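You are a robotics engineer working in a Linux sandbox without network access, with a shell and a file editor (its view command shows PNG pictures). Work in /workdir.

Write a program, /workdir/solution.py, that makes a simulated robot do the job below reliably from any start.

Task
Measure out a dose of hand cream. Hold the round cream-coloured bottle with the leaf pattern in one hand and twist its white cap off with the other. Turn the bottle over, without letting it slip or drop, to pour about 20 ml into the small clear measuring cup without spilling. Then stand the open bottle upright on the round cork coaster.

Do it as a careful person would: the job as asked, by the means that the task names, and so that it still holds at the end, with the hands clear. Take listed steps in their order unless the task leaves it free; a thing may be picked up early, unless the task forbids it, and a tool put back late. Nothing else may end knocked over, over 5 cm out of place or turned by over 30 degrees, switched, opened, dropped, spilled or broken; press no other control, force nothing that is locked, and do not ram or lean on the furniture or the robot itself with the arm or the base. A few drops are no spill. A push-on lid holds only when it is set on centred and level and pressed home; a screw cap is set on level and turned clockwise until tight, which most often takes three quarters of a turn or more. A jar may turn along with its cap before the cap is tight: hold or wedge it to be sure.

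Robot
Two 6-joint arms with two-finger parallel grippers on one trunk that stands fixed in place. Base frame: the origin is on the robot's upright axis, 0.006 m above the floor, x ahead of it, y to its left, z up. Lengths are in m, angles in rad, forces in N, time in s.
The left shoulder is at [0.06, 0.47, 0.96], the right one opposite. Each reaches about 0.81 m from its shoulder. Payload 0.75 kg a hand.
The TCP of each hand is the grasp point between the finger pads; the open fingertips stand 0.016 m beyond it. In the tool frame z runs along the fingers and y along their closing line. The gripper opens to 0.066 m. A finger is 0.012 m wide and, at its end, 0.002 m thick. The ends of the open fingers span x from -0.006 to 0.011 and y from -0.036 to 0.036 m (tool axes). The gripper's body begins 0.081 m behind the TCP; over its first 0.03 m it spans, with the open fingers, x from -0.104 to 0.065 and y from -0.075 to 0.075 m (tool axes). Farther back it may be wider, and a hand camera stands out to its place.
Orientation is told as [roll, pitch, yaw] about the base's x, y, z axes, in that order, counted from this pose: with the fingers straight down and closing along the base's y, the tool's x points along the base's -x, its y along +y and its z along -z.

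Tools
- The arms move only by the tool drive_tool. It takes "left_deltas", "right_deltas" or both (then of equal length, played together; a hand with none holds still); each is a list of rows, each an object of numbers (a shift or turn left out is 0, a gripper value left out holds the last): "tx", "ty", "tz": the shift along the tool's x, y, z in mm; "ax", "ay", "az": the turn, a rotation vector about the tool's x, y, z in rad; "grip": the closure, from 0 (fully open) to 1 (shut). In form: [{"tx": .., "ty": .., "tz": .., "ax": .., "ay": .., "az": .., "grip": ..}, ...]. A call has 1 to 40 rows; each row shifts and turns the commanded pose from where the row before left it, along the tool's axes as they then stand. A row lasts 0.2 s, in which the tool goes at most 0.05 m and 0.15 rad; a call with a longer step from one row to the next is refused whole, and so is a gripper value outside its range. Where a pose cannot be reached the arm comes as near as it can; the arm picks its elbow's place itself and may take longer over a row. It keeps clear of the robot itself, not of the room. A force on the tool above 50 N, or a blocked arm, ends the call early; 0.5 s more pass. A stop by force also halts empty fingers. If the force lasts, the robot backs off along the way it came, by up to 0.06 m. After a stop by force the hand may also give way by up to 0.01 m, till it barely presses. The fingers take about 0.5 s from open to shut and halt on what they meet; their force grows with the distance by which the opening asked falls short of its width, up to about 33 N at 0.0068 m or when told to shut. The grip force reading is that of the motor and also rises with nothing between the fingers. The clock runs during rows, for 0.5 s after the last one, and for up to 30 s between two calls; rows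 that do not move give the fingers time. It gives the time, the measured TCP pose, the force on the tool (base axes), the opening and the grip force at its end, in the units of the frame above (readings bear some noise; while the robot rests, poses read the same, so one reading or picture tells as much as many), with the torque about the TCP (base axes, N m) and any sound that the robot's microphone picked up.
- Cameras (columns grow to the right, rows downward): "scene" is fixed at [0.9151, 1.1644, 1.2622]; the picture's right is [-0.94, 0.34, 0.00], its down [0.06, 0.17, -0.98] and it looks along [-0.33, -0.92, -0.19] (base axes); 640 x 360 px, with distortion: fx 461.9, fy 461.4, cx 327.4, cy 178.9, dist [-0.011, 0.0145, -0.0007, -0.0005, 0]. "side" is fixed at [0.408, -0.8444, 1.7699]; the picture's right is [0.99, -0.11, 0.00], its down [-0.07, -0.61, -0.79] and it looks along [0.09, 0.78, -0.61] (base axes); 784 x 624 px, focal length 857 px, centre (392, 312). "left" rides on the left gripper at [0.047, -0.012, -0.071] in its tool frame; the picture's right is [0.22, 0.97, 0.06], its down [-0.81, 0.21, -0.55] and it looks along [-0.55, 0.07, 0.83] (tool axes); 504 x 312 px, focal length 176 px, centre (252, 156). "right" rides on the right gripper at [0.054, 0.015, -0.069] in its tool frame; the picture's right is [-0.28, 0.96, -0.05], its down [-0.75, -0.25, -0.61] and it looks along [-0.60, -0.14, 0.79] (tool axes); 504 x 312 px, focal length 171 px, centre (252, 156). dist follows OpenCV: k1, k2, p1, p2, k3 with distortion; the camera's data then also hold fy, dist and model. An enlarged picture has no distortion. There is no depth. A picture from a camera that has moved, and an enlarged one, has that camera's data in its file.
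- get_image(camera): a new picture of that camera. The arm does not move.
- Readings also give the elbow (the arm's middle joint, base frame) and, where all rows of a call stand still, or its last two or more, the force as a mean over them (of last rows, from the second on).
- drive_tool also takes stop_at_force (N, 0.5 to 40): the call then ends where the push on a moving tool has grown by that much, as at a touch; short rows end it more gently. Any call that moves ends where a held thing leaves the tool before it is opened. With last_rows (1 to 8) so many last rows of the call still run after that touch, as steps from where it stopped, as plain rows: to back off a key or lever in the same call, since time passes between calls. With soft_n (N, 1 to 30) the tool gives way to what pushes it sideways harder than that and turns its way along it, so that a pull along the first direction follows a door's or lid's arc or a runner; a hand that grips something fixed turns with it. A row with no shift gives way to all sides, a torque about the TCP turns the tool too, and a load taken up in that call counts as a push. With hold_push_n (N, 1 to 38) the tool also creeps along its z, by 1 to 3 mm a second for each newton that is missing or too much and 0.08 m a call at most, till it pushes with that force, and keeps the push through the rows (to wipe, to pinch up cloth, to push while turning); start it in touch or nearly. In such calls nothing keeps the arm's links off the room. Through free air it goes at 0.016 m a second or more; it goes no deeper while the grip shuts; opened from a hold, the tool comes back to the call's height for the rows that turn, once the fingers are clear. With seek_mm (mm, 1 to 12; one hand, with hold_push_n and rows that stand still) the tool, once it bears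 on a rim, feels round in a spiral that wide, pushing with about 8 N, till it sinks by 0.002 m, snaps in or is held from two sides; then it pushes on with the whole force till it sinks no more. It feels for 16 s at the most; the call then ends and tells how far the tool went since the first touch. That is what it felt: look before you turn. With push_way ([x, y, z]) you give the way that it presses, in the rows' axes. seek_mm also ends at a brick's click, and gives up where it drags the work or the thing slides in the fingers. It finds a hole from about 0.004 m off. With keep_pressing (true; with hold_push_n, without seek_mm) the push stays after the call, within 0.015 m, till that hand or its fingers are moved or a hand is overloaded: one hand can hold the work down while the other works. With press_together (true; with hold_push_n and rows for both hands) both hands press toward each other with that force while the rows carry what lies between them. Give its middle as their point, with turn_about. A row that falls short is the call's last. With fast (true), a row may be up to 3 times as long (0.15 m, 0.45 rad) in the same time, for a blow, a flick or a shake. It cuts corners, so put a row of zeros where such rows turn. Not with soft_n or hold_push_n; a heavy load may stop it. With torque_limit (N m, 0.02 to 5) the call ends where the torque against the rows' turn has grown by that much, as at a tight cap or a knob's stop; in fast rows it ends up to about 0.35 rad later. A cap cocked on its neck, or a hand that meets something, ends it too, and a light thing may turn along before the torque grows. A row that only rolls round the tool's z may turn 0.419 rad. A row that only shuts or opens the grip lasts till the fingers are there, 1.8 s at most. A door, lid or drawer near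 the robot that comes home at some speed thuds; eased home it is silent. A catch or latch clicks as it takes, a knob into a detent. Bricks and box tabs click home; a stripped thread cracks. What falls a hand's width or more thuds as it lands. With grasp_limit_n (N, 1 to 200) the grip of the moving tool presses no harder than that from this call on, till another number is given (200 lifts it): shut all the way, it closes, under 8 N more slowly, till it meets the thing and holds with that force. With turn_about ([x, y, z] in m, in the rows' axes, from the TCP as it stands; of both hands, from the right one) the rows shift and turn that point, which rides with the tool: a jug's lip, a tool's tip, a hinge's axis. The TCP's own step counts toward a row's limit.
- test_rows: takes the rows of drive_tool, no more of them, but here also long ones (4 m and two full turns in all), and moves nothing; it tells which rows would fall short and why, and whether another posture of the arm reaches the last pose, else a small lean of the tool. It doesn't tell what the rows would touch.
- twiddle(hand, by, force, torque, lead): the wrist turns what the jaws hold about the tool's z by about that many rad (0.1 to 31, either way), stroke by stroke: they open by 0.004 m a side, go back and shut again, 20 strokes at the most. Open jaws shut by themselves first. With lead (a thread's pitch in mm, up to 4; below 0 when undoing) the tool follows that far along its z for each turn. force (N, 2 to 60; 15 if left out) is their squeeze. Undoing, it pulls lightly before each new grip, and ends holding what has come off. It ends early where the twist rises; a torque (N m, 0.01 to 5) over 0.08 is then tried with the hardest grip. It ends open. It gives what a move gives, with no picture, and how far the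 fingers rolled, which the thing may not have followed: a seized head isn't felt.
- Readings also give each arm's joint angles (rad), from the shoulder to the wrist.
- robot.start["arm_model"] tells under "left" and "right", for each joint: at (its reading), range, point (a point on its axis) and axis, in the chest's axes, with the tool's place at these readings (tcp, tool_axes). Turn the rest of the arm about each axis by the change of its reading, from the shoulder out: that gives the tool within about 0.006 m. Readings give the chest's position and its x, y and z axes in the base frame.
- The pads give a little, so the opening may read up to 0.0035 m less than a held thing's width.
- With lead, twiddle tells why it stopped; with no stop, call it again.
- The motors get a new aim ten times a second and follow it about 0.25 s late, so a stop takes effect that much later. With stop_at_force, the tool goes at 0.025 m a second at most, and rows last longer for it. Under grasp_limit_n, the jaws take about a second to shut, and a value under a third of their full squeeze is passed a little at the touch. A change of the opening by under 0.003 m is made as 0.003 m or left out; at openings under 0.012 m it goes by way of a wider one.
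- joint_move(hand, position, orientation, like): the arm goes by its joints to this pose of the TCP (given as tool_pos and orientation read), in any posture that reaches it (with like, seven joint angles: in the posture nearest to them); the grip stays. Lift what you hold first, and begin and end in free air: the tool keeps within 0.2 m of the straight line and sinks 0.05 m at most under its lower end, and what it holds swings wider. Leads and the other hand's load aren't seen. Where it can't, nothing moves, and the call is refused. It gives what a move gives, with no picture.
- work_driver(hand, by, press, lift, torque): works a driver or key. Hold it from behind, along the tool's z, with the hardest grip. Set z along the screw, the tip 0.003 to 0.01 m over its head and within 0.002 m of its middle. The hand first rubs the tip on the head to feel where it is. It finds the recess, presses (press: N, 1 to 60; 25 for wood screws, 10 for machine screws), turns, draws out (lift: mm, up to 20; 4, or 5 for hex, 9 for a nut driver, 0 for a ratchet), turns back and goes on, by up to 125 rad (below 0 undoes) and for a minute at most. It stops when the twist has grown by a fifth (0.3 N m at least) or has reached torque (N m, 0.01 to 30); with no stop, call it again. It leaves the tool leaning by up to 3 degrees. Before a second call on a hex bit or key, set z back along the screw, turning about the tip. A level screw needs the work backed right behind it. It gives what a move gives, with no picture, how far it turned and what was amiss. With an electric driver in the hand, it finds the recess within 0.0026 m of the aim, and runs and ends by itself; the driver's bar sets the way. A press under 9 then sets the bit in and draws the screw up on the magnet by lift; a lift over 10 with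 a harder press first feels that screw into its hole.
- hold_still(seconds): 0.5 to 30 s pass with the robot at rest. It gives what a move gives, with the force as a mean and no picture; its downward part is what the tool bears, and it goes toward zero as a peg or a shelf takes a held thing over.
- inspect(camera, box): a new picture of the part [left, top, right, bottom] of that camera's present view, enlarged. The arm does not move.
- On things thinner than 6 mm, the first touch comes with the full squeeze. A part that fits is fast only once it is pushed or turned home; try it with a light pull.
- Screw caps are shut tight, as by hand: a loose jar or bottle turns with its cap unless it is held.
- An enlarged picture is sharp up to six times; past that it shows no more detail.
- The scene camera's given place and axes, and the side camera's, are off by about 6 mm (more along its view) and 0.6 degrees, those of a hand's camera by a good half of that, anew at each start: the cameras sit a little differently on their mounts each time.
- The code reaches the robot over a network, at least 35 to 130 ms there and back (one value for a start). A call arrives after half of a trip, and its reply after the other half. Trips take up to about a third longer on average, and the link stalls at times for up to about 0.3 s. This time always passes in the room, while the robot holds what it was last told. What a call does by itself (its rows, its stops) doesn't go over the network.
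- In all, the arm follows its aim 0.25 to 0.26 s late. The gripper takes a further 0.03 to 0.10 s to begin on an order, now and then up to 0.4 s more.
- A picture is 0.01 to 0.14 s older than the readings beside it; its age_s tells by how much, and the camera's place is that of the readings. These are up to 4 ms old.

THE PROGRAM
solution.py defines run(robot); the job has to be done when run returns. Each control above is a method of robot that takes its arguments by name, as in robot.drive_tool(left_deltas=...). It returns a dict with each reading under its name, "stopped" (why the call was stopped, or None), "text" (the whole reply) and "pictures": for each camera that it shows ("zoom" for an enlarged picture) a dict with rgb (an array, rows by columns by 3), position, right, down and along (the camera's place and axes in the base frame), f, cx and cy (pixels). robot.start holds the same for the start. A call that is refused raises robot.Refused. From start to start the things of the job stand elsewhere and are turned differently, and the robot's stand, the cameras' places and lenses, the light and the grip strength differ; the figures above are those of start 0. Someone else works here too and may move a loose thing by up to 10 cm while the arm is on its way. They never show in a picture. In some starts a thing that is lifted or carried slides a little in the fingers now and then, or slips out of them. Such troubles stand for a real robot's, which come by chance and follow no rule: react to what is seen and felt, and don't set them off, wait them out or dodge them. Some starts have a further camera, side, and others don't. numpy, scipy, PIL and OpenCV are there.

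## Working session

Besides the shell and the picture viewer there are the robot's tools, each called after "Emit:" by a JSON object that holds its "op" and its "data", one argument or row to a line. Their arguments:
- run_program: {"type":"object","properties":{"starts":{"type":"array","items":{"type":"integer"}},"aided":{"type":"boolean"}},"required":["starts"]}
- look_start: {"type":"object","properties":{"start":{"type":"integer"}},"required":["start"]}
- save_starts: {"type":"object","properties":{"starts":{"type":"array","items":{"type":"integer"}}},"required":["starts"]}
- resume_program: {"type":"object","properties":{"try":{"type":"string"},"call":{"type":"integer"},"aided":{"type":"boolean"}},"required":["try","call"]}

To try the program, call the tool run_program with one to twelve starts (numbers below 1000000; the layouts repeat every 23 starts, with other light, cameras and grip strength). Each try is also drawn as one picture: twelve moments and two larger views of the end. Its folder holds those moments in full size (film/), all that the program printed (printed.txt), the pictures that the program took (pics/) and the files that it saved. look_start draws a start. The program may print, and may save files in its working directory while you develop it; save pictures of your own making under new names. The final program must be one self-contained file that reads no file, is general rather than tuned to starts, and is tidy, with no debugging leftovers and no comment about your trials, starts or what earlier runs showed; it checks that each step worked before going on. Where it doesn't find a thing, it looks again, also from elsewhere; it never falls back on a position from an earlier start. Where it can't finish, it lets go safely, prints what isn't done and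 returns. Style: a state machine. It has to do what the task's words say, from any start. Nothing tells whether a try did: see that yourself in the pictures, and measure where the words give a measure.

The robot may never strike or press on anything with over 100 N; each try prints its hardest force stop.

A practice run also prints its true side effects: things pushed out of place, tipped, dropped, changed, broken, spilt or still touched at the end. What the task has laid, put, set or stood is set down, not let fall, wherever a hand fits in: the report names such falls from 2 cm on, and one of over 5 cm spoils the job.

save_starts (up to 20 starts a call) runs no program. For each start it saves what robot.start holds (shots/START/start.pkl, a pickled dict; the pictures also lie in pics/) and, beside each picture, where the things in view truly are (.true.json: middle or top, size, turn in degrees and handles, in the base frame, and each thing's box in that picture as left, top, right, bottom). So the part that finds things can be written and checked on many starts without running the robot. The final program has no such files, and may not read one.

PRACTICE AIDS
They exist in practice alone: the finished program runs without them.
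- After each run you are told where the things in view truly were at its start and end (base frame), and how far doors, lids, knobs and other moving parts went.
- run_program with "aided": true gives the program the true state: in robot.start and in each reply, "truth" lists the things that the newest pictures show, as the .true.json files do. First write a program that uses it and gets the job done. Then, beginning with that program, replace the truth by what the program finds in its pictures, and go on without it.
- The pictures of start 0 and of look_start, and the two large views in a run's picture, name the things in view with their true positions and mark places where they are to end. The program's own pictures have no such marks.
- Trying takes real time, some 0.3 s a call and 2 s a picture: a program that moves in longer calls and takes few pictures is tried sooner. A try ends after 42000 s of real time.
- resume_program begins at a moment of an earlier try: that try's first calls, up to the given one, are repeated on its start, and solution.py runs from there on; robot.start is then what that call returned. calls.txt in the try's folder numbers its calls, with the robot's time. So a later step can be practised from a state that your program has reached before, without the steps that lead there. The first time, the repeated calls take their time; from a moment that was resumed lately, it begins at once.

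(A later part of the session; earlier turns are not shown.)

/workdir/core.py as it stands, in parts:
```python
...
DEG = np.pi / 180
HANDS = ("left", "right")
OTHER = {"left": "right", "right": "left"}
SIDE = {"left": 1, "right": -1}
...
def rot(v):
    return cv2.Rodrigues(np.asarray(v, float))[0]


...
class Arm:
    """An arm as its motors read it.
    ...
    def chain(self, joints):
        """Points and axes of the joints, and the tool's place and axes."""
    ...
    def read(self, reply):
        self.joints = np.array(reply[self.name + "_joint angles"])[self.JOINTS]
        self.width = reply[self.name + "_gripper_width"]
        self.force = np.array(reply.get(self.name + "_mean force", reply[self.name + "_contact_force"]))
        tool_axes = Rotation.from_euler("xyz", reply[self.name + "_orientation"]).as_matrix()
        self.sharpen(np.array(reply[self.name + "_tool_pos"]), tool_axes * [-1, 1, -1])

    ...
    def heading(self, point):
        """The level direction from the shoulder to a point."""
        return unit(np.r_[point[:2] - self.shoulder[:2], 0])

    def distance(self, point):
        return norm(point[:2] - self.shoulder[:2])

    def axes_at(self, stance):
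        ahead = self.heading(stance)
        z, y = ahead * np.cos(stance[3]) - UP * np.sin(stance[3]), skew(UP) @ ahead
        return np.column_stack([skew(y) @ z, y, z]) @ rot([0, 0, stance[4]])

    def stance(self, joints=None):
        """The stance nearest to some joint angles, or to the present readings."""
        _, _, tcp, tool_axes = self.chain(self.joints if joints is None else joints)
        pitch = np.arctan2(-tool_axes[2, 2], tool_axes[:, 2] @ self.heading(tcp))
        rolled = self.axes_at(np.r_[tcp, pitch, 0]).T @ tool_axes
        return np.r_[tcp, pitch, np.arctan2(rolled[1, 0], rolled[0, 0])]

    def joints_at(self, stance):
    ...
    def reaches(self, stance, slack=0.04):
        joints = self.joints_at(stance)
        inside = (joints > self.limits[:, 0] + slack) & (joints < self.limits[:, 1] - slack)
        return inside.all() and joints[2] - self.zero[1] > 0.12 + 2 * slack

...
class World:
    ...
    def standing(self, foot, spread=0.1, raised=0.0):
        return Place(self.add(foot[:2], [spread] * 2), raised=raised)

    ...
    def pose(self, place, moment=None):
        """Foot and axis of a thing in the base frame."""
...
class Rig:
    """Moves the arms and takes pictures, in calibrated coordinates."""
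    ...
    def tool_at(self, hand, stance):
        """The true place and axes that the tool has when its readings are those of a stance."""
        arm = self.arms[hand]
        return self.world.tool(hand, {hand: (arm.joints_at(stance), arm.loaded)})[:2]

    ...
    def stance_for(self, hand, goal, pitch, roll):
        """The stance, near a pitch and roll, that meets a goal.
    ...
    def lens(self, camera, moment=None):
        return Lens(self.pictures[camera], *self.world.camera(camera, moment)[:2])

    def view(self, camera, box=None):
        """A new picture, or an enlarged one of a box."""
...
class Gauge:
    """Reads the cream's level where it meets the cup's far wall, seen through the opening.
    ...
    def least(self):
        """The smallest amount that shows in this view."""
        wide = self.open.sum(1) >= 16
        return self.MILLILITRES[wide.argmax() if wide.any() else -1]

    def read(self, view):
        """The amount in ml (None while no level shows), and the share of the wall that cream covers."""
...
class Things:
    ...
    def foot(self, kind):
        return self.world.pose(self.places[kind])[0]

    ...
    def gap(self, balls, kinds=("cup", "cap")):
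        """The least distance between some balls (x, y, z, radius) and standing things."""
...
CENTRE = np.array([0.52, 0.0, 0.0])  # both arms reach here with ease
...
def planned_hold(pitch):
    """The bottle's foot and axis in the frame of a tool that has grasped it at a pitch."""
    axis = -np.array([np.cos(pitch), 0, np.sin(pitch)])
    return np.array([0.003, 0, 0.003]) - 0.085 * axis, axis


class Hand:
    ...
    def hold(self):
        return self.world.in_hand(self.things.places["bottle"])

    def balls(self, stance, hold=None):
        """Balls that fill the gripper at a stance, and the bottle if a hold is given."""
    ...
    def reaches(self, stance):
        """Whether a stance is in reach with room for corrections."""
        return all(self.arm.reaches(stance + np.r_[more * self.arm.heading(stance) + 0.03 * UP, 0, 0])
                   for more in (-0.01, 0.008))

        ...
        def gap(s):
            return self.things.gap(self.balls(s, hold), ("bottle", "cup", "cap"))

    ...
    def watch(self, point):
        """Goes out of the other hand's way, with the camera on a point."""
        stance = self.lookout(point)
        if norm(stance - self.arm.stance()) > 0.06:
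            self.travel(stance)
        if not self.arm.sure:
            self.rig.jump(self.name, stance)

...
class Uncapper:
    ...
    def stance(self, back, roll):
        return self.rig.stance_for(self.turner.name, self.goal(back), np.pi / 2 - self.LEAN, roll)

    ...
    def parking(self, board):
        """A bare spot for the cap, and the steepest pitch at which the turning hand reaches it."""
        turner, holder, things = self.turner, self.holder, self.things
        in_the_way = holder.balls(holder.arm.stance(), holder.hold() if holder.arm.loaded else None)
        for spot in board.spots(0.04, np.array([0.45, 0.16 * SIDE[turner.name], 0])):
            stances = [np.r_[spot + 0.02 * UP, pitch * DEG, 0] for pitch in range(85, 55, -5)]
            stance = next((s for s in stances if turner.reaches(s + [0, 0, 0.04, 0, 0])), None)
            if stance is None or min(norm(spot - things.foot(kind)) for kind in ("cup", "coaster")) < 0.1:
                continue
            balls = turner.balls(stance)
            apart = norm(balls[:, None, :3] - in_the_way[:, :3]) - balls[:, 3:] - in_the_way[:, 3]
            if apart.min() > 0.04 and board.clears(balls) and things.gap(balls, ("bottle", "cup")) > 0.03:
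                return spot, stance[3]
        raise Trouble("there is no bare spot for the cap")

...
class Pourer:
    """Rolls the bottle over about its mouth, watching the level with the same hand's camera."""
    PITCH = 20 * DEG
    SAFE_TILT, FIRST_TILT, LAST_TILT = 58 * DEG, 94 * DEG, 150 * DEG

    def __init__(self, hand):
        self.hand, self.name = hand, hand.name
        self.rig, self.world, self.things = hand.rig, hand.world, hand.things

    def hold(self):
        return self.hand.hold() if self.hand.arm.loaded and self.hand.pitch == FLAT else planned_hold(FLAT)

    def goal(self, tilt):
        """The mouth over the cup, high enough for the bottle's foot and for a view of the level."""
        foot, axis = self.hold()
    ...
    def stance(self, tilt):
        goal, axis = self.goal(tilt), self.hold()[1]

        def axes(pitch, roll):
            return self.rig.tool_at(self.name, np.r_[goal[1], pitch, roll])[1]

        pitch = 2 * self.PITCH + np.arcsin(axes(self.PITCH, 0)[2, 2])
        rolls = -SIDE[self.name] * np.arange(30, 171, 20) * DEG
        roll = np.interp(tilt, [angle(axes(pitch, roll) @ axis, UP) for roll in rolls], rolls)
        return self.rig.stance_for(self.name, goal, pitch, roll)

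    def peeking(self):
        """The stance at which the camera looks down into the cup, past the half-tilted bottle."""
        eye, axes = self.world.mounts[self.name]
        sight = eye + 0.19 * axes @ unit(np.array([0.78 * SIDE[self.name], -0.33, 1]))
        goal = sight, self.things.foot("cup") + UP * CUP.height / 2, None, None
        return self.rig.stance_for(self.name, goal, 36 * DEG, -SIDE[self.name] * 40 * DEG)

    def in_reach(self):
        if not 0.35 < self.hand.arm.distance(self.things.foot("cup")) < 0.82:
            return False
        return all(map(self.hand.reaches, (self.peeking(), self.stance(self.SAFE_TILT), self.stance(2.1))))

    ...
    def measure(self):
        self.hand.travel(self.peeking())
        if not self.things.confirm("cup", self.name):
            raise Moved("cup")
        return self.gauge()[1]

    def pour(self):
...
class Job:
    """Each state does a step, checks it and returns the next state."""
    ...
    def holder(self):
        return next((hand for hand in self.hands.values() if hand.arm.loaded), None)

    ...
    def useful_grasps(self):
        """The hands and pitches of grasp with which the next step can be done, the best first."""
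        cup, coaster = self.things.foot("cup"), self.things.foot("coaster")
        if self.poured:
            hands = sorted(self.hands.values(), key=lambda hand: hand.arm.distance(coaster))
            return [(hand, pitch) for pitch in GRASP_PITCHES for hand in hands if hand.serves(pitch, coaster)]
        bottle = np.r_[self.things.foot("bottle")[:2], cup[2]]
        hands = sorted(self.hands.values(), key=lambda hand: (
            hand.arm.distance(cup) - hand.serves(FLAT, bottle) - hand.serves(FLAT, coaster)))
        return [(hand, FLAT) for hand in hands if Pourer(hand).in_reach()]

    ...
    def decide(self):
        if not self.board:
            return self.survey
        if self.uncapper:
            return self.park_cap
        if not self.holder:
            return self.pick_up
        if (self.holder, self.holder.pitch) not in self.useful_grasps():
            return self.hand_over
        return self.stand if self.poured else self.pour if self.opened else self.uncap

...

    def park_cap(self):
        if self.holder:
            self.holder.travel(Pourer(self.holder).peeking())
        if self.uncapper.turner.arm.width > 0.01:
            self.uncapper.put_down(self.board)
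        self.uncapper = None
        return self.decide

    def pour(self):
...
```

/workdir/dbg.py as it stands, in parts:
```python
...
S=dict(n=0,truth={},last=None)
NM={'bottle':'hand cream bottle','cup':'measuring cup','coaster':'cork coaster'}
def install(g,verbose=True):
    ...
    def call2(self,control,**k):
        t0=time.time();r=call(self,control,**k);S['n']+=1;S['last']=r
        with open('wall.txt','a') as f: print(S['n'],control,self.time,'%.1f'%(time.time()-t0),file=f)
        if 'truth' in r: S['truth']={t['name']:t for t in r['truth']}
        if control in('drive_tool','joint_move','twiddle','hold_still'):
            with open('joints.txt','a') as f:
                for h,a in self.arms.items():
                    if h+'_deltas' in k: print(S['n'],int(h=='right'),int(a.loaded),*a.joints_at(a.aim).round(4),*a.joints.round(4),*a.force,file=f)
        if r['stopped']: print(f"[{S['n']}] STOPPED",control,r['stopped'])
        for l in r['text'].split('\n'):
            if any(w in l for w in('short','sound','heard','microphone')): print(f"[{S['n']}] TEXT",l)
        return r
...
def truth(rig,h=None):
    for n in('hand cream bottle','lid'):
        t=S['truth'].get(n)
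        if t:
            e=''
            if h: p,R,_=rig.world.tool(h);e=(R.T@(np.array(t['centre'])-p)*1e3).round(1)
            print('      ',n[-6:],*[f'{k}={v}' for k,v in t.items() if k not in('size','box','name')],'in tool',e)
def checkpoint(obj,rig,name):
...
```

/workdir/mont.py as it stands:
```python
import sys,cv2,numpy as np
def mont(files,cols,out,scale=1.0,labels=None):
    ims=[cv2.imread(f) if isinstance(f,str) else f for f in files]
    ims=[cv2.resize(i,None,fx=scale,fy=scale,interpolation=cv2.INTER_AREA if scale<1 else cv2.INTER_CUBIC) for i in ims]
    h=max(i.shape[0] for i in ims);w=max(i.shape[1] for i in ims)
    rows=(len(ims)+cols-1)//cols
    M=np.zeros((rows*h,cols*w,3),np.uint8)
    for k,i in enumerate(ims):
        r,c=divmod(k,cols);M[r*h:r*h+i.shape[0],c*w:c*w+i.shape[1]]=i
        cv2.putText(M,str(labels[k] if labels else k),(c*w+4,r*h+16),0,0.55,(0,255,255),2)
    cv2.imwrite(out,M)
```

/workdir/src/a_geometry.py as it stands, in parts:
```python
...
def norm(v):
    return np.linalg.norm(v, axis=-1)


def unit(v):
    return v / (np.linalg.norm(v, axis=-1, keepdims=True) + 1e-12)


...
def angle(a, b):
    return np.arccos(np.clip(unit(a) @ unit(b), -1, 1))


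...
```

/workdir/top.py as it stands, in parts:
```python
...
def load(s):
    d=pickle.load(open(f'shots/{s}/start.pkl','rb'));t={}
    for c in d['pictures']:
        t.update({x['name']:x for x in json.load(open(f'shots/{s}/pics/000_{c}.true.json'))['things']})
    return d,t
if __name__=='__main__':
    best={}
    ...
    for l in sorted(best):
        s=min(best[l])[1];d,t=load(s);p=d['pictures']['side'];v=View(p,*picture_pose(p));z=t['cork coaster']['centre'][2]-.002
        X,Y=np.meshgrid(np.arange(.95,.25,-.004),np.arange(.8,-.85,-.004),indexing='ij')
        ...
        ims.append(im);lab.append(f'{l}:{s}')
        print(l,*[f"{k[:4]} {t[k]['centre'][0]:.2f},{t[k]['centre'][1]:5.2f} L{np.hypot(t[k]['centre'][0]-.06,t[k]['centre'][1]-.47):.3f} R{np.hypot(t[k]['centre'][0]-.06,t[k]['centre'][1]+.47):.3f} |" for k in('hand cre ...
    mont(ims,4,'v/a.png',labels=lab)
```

```bash
cd /workdir && cat > fake.py <<'E'
"""kinematic stand-in to test planning logic"""
import sys,time,core
from top import *
np.set_printoptions(precision=3,suppress=True,linewidth=200)
class Fake:
    class Refused(Exception):pass
    def __init__(s,d):
        s.start=d;s.a={h:Arm(h,d) for h in HANDS};s.cmd={h:(a.aim[:3].copy(),a.axes_at(a.aim)) for h,a in s.a.items()};s.q={h:a.joints.copy() for h,a in s.a.items()}
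        s.w={h:.066 for h in HANDS};s.t=0;s.n=0;s.min={}
    def step(s,h):
        a=s.a[h];p,R=s.cmd[h];pit=np.arctan2(-R[2,2],R[:,2]@a.heading(p));r=a.axes_at(np.r_[p,pit,0]).T@R;st=np.r_[p,pit,np.arctan2(r[1,0],r[0,0])]
        if not a.reaches(st,-.04): print('   UNREACHABLE',s.state,h,st)
        q=a.joints_at(st);lo,hi=np.array(Arm.LAGS[int(s.job.rig.arms[h].loaded)])*DEG*1.2
        s.q[h]=np.clip(s.q[h],q+lo,q+hi)
        J=s.job;H=J.hands[h]
        if H.arm.loaded:
            for _ in range(3):
                _,_,t,R=a.chain(s.q[h]);z=(t+R@H.hold()[0])[2]-J.rig.world.table
                if z<0:s.q[h][1]+=z/a.distance(t)
        if len(J.things.places)>=3:
            B={k:J.hands[k].balls(s.a[k].stance(s.q[k]),J.hands[k].hold() if J.hands[k].arm.loaded else None) for k in HANDS}
            g={'cup':J.things.gap(B[h],['cup']),'cap':J.things.gap(B[h],['cap']),'table':np.min(B[h][2:11,2]-B[h][2:11,3])-J.rig.world.table}
            L,R=B['left'][:22],B['right'][:22];g['arms']=np.min(norm(L[:,None,:3]-R[:,:3])-L[:,3:]-R[:,3])
            if s.state=='uncap':g.pop('arms')
            for k,v in g.items():
                if v<s.min.get(k,(9,))[0]:s.min[k]=(round(float(v),3),s.state)
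    def reply(s):
        s.n+=1;r={'stopped':None,'text':'','time_s':s.t}
        for h,a in s.a.items():
            _,_,t,R=a.chain(s.q[h]);r.update({h+'_joint angles':np.insert(s.q[h],2,0),h+'_gripper_width':s.w[h],h+'_contact_force':[0,0,0],h+'_tool_pos':t,h+'_orientation':Rotation.from_matrix(R*[-1,1,-1]).as_euler('xyz')})
        return r
    def joint_move(s,hand,position,orientation,like):
        s.cmd[hand]=np.array(position),Rotation.from_euler('xyz',orientation).as_matrix()*[-1,1,-1];s.step(hand);s.t+=3;return s.reply()
    def drive_tool(s,fast=False,**k):
        for h in HANDS:
            for r in k.get(h+'_deltas',[]):
                p,R=s.cmd[h];d=np.array([r['tx'],r['ty'],r['tz']])/1e3;w=np.array([r['ax'],r['ay'],r['az']]);assert norm(d)<.05*(1+2*fast) and norm(w)<.15*(1+2*fast),(d,w)
                s.cmd[h]=p+R@d,R@rot(w);s.step(h);s.t+=.2
                if 'grip' in r:s.w[h]=.066*(1-r['grip']) if r['grip']<1 else(.028 if s.state=='uncap' else .055)
        s.t+=.6;return s.reply()
    def hold_still(s,seconds):s.t+=seconds;return s.reply()
def sim(st,jit=0):
    d,t=load(st);f=Fake(d);J=f.job=Job(f);W=J.rig.world;z=t['cork coaster']['centre'][2]-.0024;W.values[W.top]=z
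    rng=np.random.default_rng(st+jit)
    while 1:
        T={k:np.r_[t[n]['centre'][:2]+rng.uniform(-.05,.05,2)*(jit>0),z] for k,n in(('bottle','hand cream bottle'),('cup','measuring cup'),('coaster','cork coaster'))}
        if min(norm(T[a]-T[b]) for a in T for b in T if a<b)>.075:break
    def find(k,v):J.things.places[k]=W.standing(T[k]);return True
    J.things.find=find;J.things.observe=lambda c,k:True;J.rig.calibrate_fingers=lambda h:True
    class V:
        camera='scene';moment=None
        def __setattr__(s,k,v):pass
        eye=np.array([1.5,0,2])
        def project(s,p):return p
        def wooden(s,p):return (p[...,2]>z+.03)|((p[...,0]>.39)&(p[...,0]<.85)&(norm(p-[.5,0,z])>.045)&(norm(p-T['coaster'])>.046))
    J.rig.view=lambda c:V()
    t0=[None]
    def gauge(self,*a):
        f.t+=.2;J.rig.time=f.t
        if t0[0] is None and W.pose(J.things.places['bottle'])[1][2]<-.25:t0[0]=f.t
        return (True,None,0) if t0[0] is None else(True,min(20,5*(f.t-t0[0])),.2)
    core.Pourer.gauge=gauge;core.time.sleep=lambda x:0
    state=J.start;log=[];t1=time.time()
    try:
        while state and len(log)<25:
            f.state=state.__name__;state=state()
            if f.state=='pick_up':log.append(J.holder.name[0].upper()+'%.0f'%(J.holder.pitch/DEG))
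            elif f.state=='hand_over':log.append('over%s'%J.things.foot('bottle')[:2].round(2))
            elif f.state=='park_cap':log.append('cap%s'%J.things.foot('cap')[:2].round(2))
            elif f.state in('pour','stand'):log.append(f.state)
    except Trouble as e:log.append('TROUBLE %s %r %s'%(f.state,e,[v[:2] for v in T.values()]))
    print(st,*log,'t%.0f n%d'%(f.t,f.n),{k:v for k,v in f.min.items() if v[0]<.02})
if __name__=='__main__':
    for st in range(23):sim(st,int(sys.argv[1]))
E
python3 fake.py 0
```

```text
0 L8 TROUBLE hand_over Trouble('there is no way to get the bottle to where it is needed') [array([ 0.597, -0.02 ]), array([ 0.708, -0.122]), array([0.661, 0.239])] t48 n18 {}
The cup holds 20.0 ml.
1 R8 cap[0.44 0.16] pour over[ 0.46 -0.04] L8 stand t166 n76 {}
The cup holds 20.0 ml.
2 R8 cap[0.44 0.16] pour stand t146 n61 {}
The cup holds 20.0 ml.
3 R8 cap[0.44 0.16] pour over[0.6 0. ] L8 stand t168 n76 {}
The cup holds 20.0 ml.
4 R8 cap[0.44 0.16] pour over[0.6 0. ] L8 stand t167 n76 {}
The cup holds 20.0 ml.
5 R8 cap[0.44 0.16] pour stand t141 n60 {}
The cup holds 20.0 ml.
6 L8 cap[ 0.44 -0.16] pour stand t145 n64 {}
7 L8 TROUBLE hand_over Trouble('there is no way to get the bottle to where it is needed') [array([ 0.434, -0.044]), array([ 0.741, -0.199]), array([0.545, 0.021])] t47 n18 {}
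The cup holds 20.0 ml.
8 R8 cap[0.44 0.16] pour over[0.6 0. ] L8 stand t169 n77 {}
The cup holds 20.0 ml.
9 R8 cap[0.46 0.18] pour over[0.52 0.1 ] L8 stand t164 n75 {}
The cup holds 20.0 ml.
10 R8 cap[0.44 0.18] pour stand t142 n61 {}
The cup holds 20.0 ml.
11 R28 over[0.52 0.1 ] R8 cap[0.44 0.16] pour over[0.52 0.1 ] L8 stand t196 n92 {}
The cup holds 20.0 ml.
12 R8 cap[0.42 0.18] pour over[0.52 0.  ] L8 stand t165 n76 {}
The cup holds 20.0 ml.
13 R8 cap[0.44 0.16] pour over[0.6 0. ] L8 stand t168 n76 {}
The cup holds 20.0 ml.
14 R8 cap[0.44 0.16] pour over[ 0.6  -0.02] L8 stand t166 n76 {}
The cup holds 20.0 ml.
15 R8 cap[0.44 0.16] pour stand t141 n61 {}
The cup holds 20.0 ml.
16 R8 cap[0.44 0.16] pour stand t144 n61 {}
The cup holds 20.0 ml.
17 R8 cap[0.44 0.16] pour over[0.6 0. ] L8 stand t168 n76 {}
18 L8 TROUBLE hand_over Trouble('there is no way to get the bottle to where it is needed') [array([0.5  , 0.299]), array([0.722, 0.143]), array([0.681, 0.333])] t49 n19 {}
The cup holds 20.0 ml.
19 R8 cap[0.44 0.16] pour stand t139 n62 {'cup': (0.01, 'stand')}
The cup holds 20.0 ml.
20 R28 over[ 0.48 -0.1 ] R8 cap[0.44 0.18] pour stand t168 n78 {}
21 L8 TROUBLE hand_over Trouble('there is no way to get the bottle to where it is needed') [array([0.567, 0.003]), array([ 0.723, -0.168]), array([0.715, 0.163])] t47 n18 {}
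22 L8 TROUBLE hand_over Trouble('there is no way to get the bottle to where it is needed') [array([ 0.531, -0.057]), array([ 0.661, -0.096]), array([0.558, 0.061])] t47 n18 {}
```

```bash
cd /workdir && cat > t17.py <<'E'
from fake import *
d,t=load(0);f=Fake(d);J=f.job=Job(f);W=J.rig.world;h=J.hands['right'];P=Pourer(h)
def at(r):J.things.places['cup']=W.standing(h.arm.shoulder+r*np.array([.9,.436,0]))
eye,axes=W.mounts['right']
def maxr(fn):
    for r in np.arange(.8,.6,-.005):
        at(r);s=fn()
        if h.reaches(s):return r,s
    return 0,s
for tl in(58,94,110,120,135):print(tl,maxr(lambda:P.stance(tl*DEG)))
for u,v in((.78,.33),(.9,.33)):
 for pit in(20,26,32):
  for roll in(35,48):
    for dist in(.15,.2):
        sight=eye+dist*axes@unit(np.array([-u,-v,1]))
        r,s=maxr(lambda:J.rig.stance_for('right',(sight,J.things.foot('cup')+UP*.027,None,None),pit*DEG,roll*DEG))
        L=J.rig.lens('right',{'right':(h.arm.joints_at(s),False)});C=J.things.foot('cup');tcp,R=J.rig.tool_at('right',s);fo,ax=planned_hold(FLAT)
        print(u,pit,roll,dist,'r %.3f least %.1f tilt %.0f gap %.3f'%(r,Gauge(L,C,(tcp+R@fo,R@ax)).least(),angle(R@ax,UP)/DEG,J.things.gap(h.balls(s,(fo,ax)))))
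E
python3 t17.py
```

```text
58 (np.float64(0.775), array([ 0.718, -0.078,  0.987,  0.35 ,  1.025]))
94 (np.float64(0.76), array([ 0.713, -0.067,  0.994,  0.35 ,  1.698]))
110 (np.float64(0.745), array([ 0.71 , -0.075,  1.016,  0.35 ,  2.004]))
120 (np.float64(0.735), array([ 0.71 , -0.083,  1.028,  0.35 ,  2.202]))
135 (np.float64(0.725), array([ 0.716, -0.1  ,  1.045,  0.35 ,  2.524]))
0.78 20 35 0.15 r 0.785 least 39.6 tilt 36 gap 0.017
0.78 20 35 0.2 r 0.800 least 37.5 tilt 36 gap 0.064
0.78 20 48 0.15 r 0.780 least 51.9 tilt 48 gap 0.016
0.78 20 48 0.2 r 0.800 least 51.9 tilt 48 gap 0.063
0.78 26 35 0.15 r 0.765 least 32.4 tilt 38 gap 0.016
0.78 26 35 0.2 r 0.785 least 28.8 tilt 38 gap 0.064
0.78 26 48 0.15 r 0.760 least 26.3 tilt 49 gap 0.016
0.78 26 48 0.2 r 0.775 least 22.7 tilt 49 gap 0.063
0.78 32 35 0.15 r 0.740 least 24.8 tilt 40 gap 0.016
0.78 32 35 0.2 r 0.755 least 21.5 tilt 40 gap 0.063
0.78 32 48 0.15 r 0.735 least 13.7 tilt 51 gap 0.016
0.78 32 48 0.2 r 0.745 least 10.9 tilt 51 gap 0.063
0.9 20 35 0.15 r 0.775 least 26.9 tilt 36 gap 0.021
0.9 20 35 0.2 r 0.800 least 25.4 tilt 36 gap 0.068
0.9 20 48 0.15 r 0.770 least 15.6 tilt 48 gap 0.021
0.9 20 48 0.2 r 0.790 least 14.8 tilt 48 gap 0.067
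0.9 26 35 0.15 r 0.755 least 21.5 tilt 38 gap 0.021
0.9 26 35 0.2 r 0.775 least 20.3 tilt 38 gap 0.067
0.9 26 48 0.15 r 0.750 least 9.6 tilt 49 gap 0.021
0.9 26 48 0.2 r 0.760 least 9.1 tilt 49 gap 0.067
0.9 32 35 0.15 r 0.730 least 16.1 tilt 40 gap 0.021
0.9 32 35 0.2 r 0.745 least 15.3 tilt 40 gap 0.067
0.9 32 48 0.15 r 0.720 least 3.5 tilt 51 gap 0.021
0.9 32 48 0.2 r 0.730 least 3.5 tilt 51 gap 0.067
```

```bash
cd /workdir && python3 - <<'E'
p='src/j_pour.py';s=open(p).read()
s=s.replace('''    PITCH = 20 * DEG
''','')
s=s.replace('''        self.rig, self.world, self.things = hand.rig, hand.world, hand.things
''','''        self.rig, self.world, self.things = hand.rig, hand.world, hand.things
        for self.pitch in np.array([20, 15, 10]) * DEG:
            stances = self.peeking(), self.stance(self.SAFE_TILT), self.stance(120 * DEG)
            self.in_reach = all(map(hand.reaches, stances))
            if self.in_reach:
                break
''')
s=s.replace("2 * self.PITCH + np.arcsin(axes(self.PITCH, 0)[2, 2])","2 * self.pitch + np.arcsin(axes(self.pitch, 0)[2, 2])")
s=s.replace("[0.78 * SIDE[self.name], -0.33, 1]","[0.9 * SIDE[self.name], -0.3, 1]").replace("goal, 36 * DEG, -SIDE[self.name] * 40 * DEG","goal, self.pitch + 10 * DEG, -SIDE[self.name] * 50 * DEG")
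a=s.index("    def in_reach(");b=s.index("    def gauge(");s=s[:a]+s[b:]
open(p,'w').write(s)
p='src/k_job.py';s=open(p).read()
s=s.replace(".in_reach()",".in_reach");open(p,'w').write(s)
E
cat src/[a-k]_*.py > core.py; python3 fake.py 0 | grep -v "cup holds"; python3 fake.py 1 | grep "TROU\|UNRE\|{'"
```

```text
0 R8 cap[0.44 0.16] pour over[0.6 0. ] L8 stand t168 n76 {}
1 R8 cap[0.44 0.16] pour over[ 0.46 -0.04] L8 stand t165 n76 {}
2 R8 cap[0.44 0.16] pour stand t146 n61 {}
3 R8 cap[0.44 0.16] pour over[0.6 0. ] L8 stand t168 n76 {}
4 R8 cap[0.44 0.16] pour over[0.6 0. ] L8 stand t167 n76 {}
5 R8 cap[0.44 0.16] pour stand t141 n60 {}
6 L8 cap[ 0.44 -0.16] pour stand t145 n64 {}
7 R8 cap[0.44 0.16] pour stand t136 n60 {}
8 R8 cap[0.44 0.16] pour over[0.6 0. ] L8 stand t169 n77 {}
9 L8 cap[ 0.46 -0.26] pour stand t138 n62 {}
10 R8 cap[0.44 0.18] pour stand t142 n61 {}
11 R28 over[0.6 0. ] L8 cap[ 0.54 -0.26] pour stand t169 n78 {'cup': (0.017, 'hand_over'), 'arms': (-0.007, 'park_cap')}
12 L8 cap[ 0.42 -0.22] pour stand t137 n61 {}
13 R8 cap[0.44 0.16] pour over[0.6 0. ] L8 stand t168 n76 {}
14 R8 cap[0.44 0.16] pour over[ 0.6  -0.02] L8 stand t166 n76 {}
15 R8 cap[0.44 0.16] pour stand t141 n61 {}
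16 R8 cap[0.44 0.16] pour stand t143 n61 {}
17 R8 cap[0.44 0.16] pour over[0.6 0. ] L8 stand t168 n76 {}
18 L8 cap[ 0.44 -0.16] pour stand t143 n64 {}
19 R8 cap[0.44 0.16] pour stand t139 n62 {'cup': (0.01, 'stand')}
20 R28 over[ 0.48 -0.1 ] R8 cap[0.44 0.18] pour stand t168 n78 {}
21 R8 cap[0.44 0.16] pour over[0.58 0.  ] L8 stand t167 n76 {}
22 R8 cap[0.44 0.16] pour stand t135 n60 {}
10 R8 cap[0.42 0.08] pour stand t142 n61 {'cap': (0.007, 'stand')}
11 L8 cap[ 0.58 -0.18] pour stand t141 n62 {'arms': (-0.024, 'park_cap')}
13 R8 cap[0.44 0.16] pour over[0.6 0. ] L8 stand t169 n76 {'cup': (0.014, 'pick_up')}
19 R8 cap[0.44 0.16] pour over[0.6 0. ] R18 stand t170 n78 {'cup': (0.016, 'stand')}
```

```bash
cd /workdir && python3 - <<'E'
p='src/i_cap.py';s=open(p).read()
s=s.replace('''            balls = turner.balls(stance)
            apart = norm(balls[:, None, :3] - in_the_way[:, :3]) - balls[:, 3:] - in_the_way[:, 3]
''','''            balls = turner.balls(stance)
            swept = np.vstack([turner.balls(s) for s in np.linspace(turner.arm.stance(), stance, 6)])
            apart = norm(swept[:, None, :3] - in_the_way[:, :3]) - swept[:, 3:] - in_the_way[:, 3]
''');open(p,'w').write(s)
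p='src/k_job.py';s=open(p).read()
s=s.replace('''    def park_cap(self):
''','''    def park_cap(self):
        self.uncapper.turner.watch(CENTRE)
''');open(p,'w').write(s)
s=open('dbg.py').read()
s+='''
def thing_errors(job):
    out=[]
    for k,p in job.things.places.items():
        t=S['truth'].get(NM.get(k,'lid'))
        if t:
            f,a,_=job.rig.world.pose(p);c=f+a*{'bottle':.0838,'cup':.0273,'coaster':.0024,'cap':.008}[k]
            out.append(f"{k} {c.round(3)} true-est {((np.array(t['centre'])-c)*1e3).round(0)} tilt {t.get('tilt',0)}/{np.degrees(np.arccos(min(1,a[2]))):.0f}")
    return ' | '.join(out)
def install_job(g):
    install(g);Job,Rig,Things,Pourer=g['Job'],g['Rig'],g['Things'],g['Pourer'];T0=time.time()
    def wrap(name):
        fn=getattr(Job,name)
        def w(self):
            print(f"=== {name} call {S['n']} t={self.rig.time} wall {time.time()-T0:.0f}",thing_errors(self),flush=True);S['job']=self
            if name!='start':r=self.rig.robot;self.rig.robot=None;pickle.dump((self,S['n']),open(f"ck{S['n']}_{name}.pkl",'wb'));self.rig.robot=r
            return fn(self)
        w.__name__=name;setattr(Job,name,w)
    for n in 'start survey pick_up hand_over uncap park_cap pour stand check recover give_up'.split():wrap(n)
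    settle=Rig.settle
    def settle2(self,hand,*a,**k):
        n=S['n'];m=settle(self,hand,*a,**k);print(f"   [{S['n']}] settle {hand} {S['n']-n} moves miss",(m*1e3).round(1));return m
    Rig.settle=settle2
    grip=Rig.grip
    def grip2(self,hand,c,**k):
        truth(self,hand);w=grip(self,hand,c,**k);print(f"   [{S['n']}] grip {hand} {c} -> {w}");truth(self,hand);return w
    Rig.grip=grip2
    gauge=Pourer.gauge
    def gauge2(self,*a,**k):
        r=gauge(self,*a,**k);f,ax,_=self.world.pose(self.things.places['bottle']);c=r[0].foot if r[0] else self.things.foot('cup')
        print(f"   [{S['n']}] gauge t={self.rig.time} tilt {np.degrees(np.arccos(ax[2])):.1f} mouth",((f+ax*.167-c)*1e3).round(0),'seen %.2f'%(r[0].seen if r[0] else 0),'ml',r[1] and round(float(r[1]),1),'covered %.2f'%r[2],f'wall {time.time()-T0:.0f}',flush=True)
        if r[0]:S.setdefault('gauges',[]).append((S['n'],self.rig.time,r[0].view.rgb,r[0].view.eye,r[0].view.axes,r[0].view.f,r[0].view.centre,r[0].foot,f,ax,r[1]))
        return r
    Pourer.gauge=gauge2
def finish(job):
    print('=== end',S['n'],job.rig.time,thing_errors(job))
    pickle.dump(S.get('gauges',[]),open('gauges.pkl','wb'))
    if job.board is not None:
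        b=job.board;im=np.zeros(b.margin.shape+(3,),'u1');im[...,1]=np.minimum(b.margin*3000+60*(b.margin>0),255)
        for c in b.tall:im[int(round((c[0]-.3)/.01)),int(round((c[1]+.7)/.01)),2]=255
        cv2.imwrite('board.png',cv2.resize(im[::-1,::-1],None,fx=4,fy=4,interpolation=0))
'''
s=s.replace("""print('      ',n[-6:],*[f'{k}={v}' for k,v in t.items() if k not in('size','box','name')],'in tool',e)""","""if not h or np.abs(e).max()<100:print('      ',n[-6:],*[f'{k}={v}' for k,v in t.items() if k not in('size','box','name')],'in tool',e)""")
s=s.replace("if 'truth' in r: S['truth']={t['name']:t for t in r['truth']}","if r.get('truth'): S['truth']={t['name']:t for t in r['truth']}")
open('dbg.py','w').write(s)
E
cat src/[a-k]_*.py > core.py; python3 fake.py 0 | grep "TROU\|UNRE\|{'"
cat > dev_nopour.py <<'E'
import sys; sys.path.insert(0,'/workdir')
import core,dbg
from core import *
def nopour(self):
    p=Pourer(self.holder);self.hands[OTHER[p.name]].watch(self.things.foot("cup"));p.measure()
    Pourer.let_flow=lambda s:None
    p.pour();p.measure();self.poured=True;return self.decide
Job.pour=nopour
dbg.install_job(vars(core))
def run(robot):
    job=Job(robot)
    try: job.run()
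    finally: dbg.finish(job)
E
cp dev_nopour.py solution.py
```

```text
11 R28 over[0.6 0. ] L8 cap[ 0.46 -0.3 ] pour stand t172 n79 {'cup': (0.017, 'hand_over')}
19 R8 cap[0.44 0.16] pour stand t143 n63 {'cup': (0.01, 'stand')}
```

Emit:
{"op": "run_program", "data": {
  "starts": [0,20],
  "aided": true
}}

```text
start 0: the program ran to its end; ended at 185 s after 159 calls; force stops 0; side effects: none; picture: runs/016_start0/film.png
truly, at the start (base frame, m): hand cream bottle middle [0.597, -0.02, 0.958], turned -32.0 degrees; measuring cup middle [0.708, -0.122, 0.902], turned 44.0 degrees; cork coaster middle [0.661, 0.239, 0.877], turned -142.0 degrees; lid middle [0.597, -0.02, 1.038], turned -32.0 degrees
truly, at the end (base frame, m): hand cream bottle middle [0.663, 0.237, 0.963], turned -8.0 degrees; measuring cup middle [0.708, -0.122, 0.902], turned 44.0 degrees; cork coaster middle [0.664, 0.237, 0.877], turned -142.0 degrees
truly, parts that move: third sideboard drawer slides from 0 (shut) to 288 (open) mm: 0 at the start, 0 to 0 on the way, 0 at the end; second sideboard drawer slides from 0 (shut) to 288 (open) mm: 0 at the start, 0 to 0 on the way, 0 at the end; radio volume knob turns from 0 (shut) to 270 (open) degrees: 0 at the start, 0 to 0 on the way, 0 at the end; first sideboard drawer slides from 0 (shut) to 288 (open) mm: 0 at the start, 0 to 0 on the way, 0 at the end
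 0.7 doubt 0.7 moved [ 0.7 -0.1 -0.7]
   [135] settle left 0 moves miss [ 1.1 -0.3  1.3]
   [136] settle left 0 moves miss [-0.9  0.6  0.2]
   [137] settle left 0 moves miss [ 0.1 -0.5 -0. ]
       bottle centre=[0.559, -0.057, 0.958] yaw=-33.0 tilt=0 foot_top_z=[0.874, 1.042] in tool [ 6.9 -0.9  2.6]
   [138] grip left 1 -> 0.0566
       bottle centre=[0.559, -0.059, 0.959] yaw=-33.0 tilt=0 foot_top_z=[0.874, 1.043] in tool [ 6.  -1.3  3.5]
=== stand call 139 t=162.7 wall 768 bottle [ 0.561 -0.06   0.983] true-est [-1.  1. -3.] tilt 2/2 | cup [ 0.711 -0.123  0.904] true-est [-3.  1. -2.] tilt 0/0 | coaster [0.663 0.238 0.879] true-est [-2.  1. -2.] tilt 0/0 | cap [0.46  0.16  0.885] true-est [-7.  1. -3.] tilt 0/0
   [141] spot right coaster share 0.15 seen 0.15 surprise 3.3 doubt 0.8 moved [-1.1  5.4 -5.3]
   spot left coaster out of view
   [142] spot side coaster share 0.96 seen 0.96 surprise 1.1 doubt 0.3 moved [ -2.4 -10.2   8.4]
   [144] spot right bottle share 0.88 seen 0.88 surprise 1.0 doubt 3.5 moved [ 4.2  2.  -0.7]
   [145] spot side bottle share 0.90 seen 0.90 surprise 0.8 doubt 1.8 moved [-0.6 -0.1  0.4]
   [146] spot right coaster share 0.90 seen 0.90 surprise 0.6 doubt 0.7 moved [-2.  -2.7  2.4]
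   spot left coaster out of view
   [147] spot side coaster share 0.97 seen 0.97 surprise 1.0 doubt 0.3 moved [-2.2 -9.4  7.7]
   [148] settle left 1 moves miss [ 0.2 -0.7  2.2]
   [149] settle left 1 moves miss [-0.2 -0.5  1.4]
       bottle centre=[0.662, 0.237, 0.964] yaw=-8.0 tilt=1 foot_top_z=[0.879, 1.049] in tool [ 6.6 -0.5  4. ]
   [153] grip left 0 -> 0.0659
       bottle centre=[0.663, 0.237, 0.963] yaw=-8.0 tilt=0 foot_top_z=[0.879, 1.047] in tool [7.5 0.  5. ]
=== check call 155 t=183.9 wall 863 bottle [0.665 0.237 0.966] true-est [-2.  0. -3.] tilt 0/0 | cup [ 0.711 -0.123  0.905] true-est [-3.  1. -3.] tilt 0/0 | coaster [0.663 0.238 0.88 ] true-est [ 1. -1. -3.] tilt 0/0
   [156] spot left bottle share 0.90 seen 0.90 surprise 1.1 doubt 4.6 moved [-0.5 -0.8  1.4]
   [157] spot right bottle share 0.97 seen 0.97 surprise 1.0 doubt 1.5 moved [0.5 1.  1.2]
   [158] spot left coaster share 0.96 seen 0.96 surprise 1.8 doubt 0.7 moved [-0.8 -0.   3.5]
   [159] spot right coaster share 0.92 seen 0.92 surprise 2.1 doubt 0.6 moved [-0.9 -5.   2.9]
=== end 159 183.9 bottle [0.665 0.237 0.966] true-est [-2.  0. -3.] tilt 0/0 | cup [ 0.711 -0.122  0.904] true-est [-3.  0. -2.] tilt 0/0 | coaster [0.663 0.238 0.879] true-est [ 1. -1. -2.] tilt 0/0

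start 20: the program ran to its end; ended at 178 s after 163 calls; force stops 0; side effects: none; picture: runs/016_start20/film.png
truly, at the start (base frame, m): hand cream bottle middle [0.672, -0.086, 0.971], turned -173.0 degrees; measuring cup middle [0.592, -0.113, 0.915], turned -158.0 degrees; cork coaster middle [0.518, 0.102, 0.889], turned 41.0 degrees; table lamp switch middle [0.591, -0.787, 0.979], slid to -0.0 (shut 0.0, open 0.002); lid middle [0.672, -0.086, 1.05], turned -173.0 degrees
truly, at the end (base frame, m): hand cream bottle middle [0.516, 0.103, 0.976], turned -154.0 degrees; measuring cup middle [0.592, -0.113, 0.915], turned -158.0 degrees; cork coaster middle [0.518, 0.102, 0.889], turned 41.0 degrees; lid middle [0.44, 0.163, 0.895], turned 24.0 degrees
truly, parts that move: table lamp switch slides from 0 (shut) to 2 (open) mm: -0 at the start, -0 to -0 on the way, -0 at the end; second sideboard drawer slides from 0 (shut) to 288 (open) mm: 0 at the start, 0 to 0 on the way, 0 at the end; third sideboard drawer slides from 0 (shut) to 288 (open) mm: 0 at the start, 0 to 0 on the way, 0 at the end; first sideboard drawer slides from 0 (shut) to 288 (open) mm: 0 at the start, 0 to 0 on the way, 0 at the end
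 -0.1  0. ]
   [141] settle right 0 moves miss [-0.4 -0.5 -0.4]
   [144] spot right cup share 0.99 seen 0.99 surprise 1.4 doubt 0.5 moved [-0.2 -0.3  0.7]
   [145] gauge t=160.4 tilt 46.9 mouth [ 20.  18. 213.] seen 1.00 ml None covered 0.02 wall 662
=== stand call 145 t=160.4 wall 662 bottle [ 0.562 -0.065  1.045] true-est [-2.  3. -2.] tilt 47/47 | cup [ 0.593 -0.116  0.916] true-est [-1.  3. -1.] tilt 0/0 | coaster [0.52  0.1   0.891] true-est [-2.  2. -2.] tilt 0/0 | cap [0.44  0.16  0.897] true-est [-0.  3. -2.] tilt 0/0
   [146] spot left coaster share 0.99 seen 0.99 surprise 1.1 doubt 0.7 moved [-4.2  2.4  4.3]
   [148] spot left bottle share 0.87 seen 0.87 surprise 1.7 doubt 0.9 moved [ 0.4 -0.8  0.6]
   [149] spot side bottle share 0.51 seen 0.51 surprise 1.4 doubt 0.6 moved [ 0.6  3.5 -1.6]
   [150] spot scene bottle share 0.89 seen 0.89 surprise 2.7 doubt 0.7 moved [ 0.4 -7.4 -7.4]
   [151] spot left coaster share 0.99 seen 0.99 surprise 0.9 doubt 0.6 moved [-3.7  2.2  4.2]
   spot right coaster out of view
   [152] spot side coaster share 0.84 seen 0.84 surprise 0.9 doubt 0.3 moved [-1.4 -4.7  3.2]
   [152] settle right 0 moves miss [ 0.4  1.6 -4.6]
   [153] settle right 1 moves miss [ 0.6 -0.4  2.3]
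       bottle centre=[0.516, 0.102, 0.976] yaw=-154.0 tilt=1 foot_top_z=[0.892, 1.061] in tool [6.1 3.6 3.6]
   [157] grip right 0 -> 0.0655
       bottle centre=[0.516, 0.103, 0.976] yaw=-154.0 tilt=0 foot_top_z=[0.892, 1.06] in tool [-1.2  1.3  3.3]
       lid centre=[0.44, 0.163, 0.895] yaw=24.0 tilt=0 foot_top_z=[0.887, 0.903] in tool [79.4 97.7 14.9]
=== check call 159 t=177.2 wall 792 bottle [0.519 0.102 0.978] true-est [-3.  1. -2.] tilt 0/0 | cup [ 0.593 -0.116  0.916] true-est [-1.  3. -1.] tilt 0/0 | coaster [0.52  0.1   0.891] true-est [-2.  2. -2.] tilt 0/0 | cap [0.44  0.16  0.897] true-est [-0.  3. -2.] tilt 0/0
   [160] spot left bottle share 0.99 seen 0.99 surprise 1.0 doubt 4.5 moved [-1.1 -0.6  1.7]
   [161] spot right bottle share 0.97 seen 0.97 surprise 1.4 doubt 1.4 moved [-0.6 -1.1  3.3]
   [162] spot left coaster share 0.99 seen 0.99 surprise 0.9 doubt 0.5 moved [-3.5  2.8  4.4]
   [163] spot right coaster share 0.95 seen 0.95 surprise 0.9 doubt 0.6 moved [-2.6 -4.3  4.4]
=== end 163 177.2 bottle [0.519 0.101 0.977] true-est [-3.  2. -1.] tilt 0/0 | cup [ 0.593 -0.116  0.916] true-est [-1.  3. -1.] tilt 0/0 | coaster [0.52  0.1   0.891] true-est [-2.  2. -2.] tilt 0/0 | cap [0.44  0.16  0.897] true-est [-0.  3. -2.] tilt 0/0
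```

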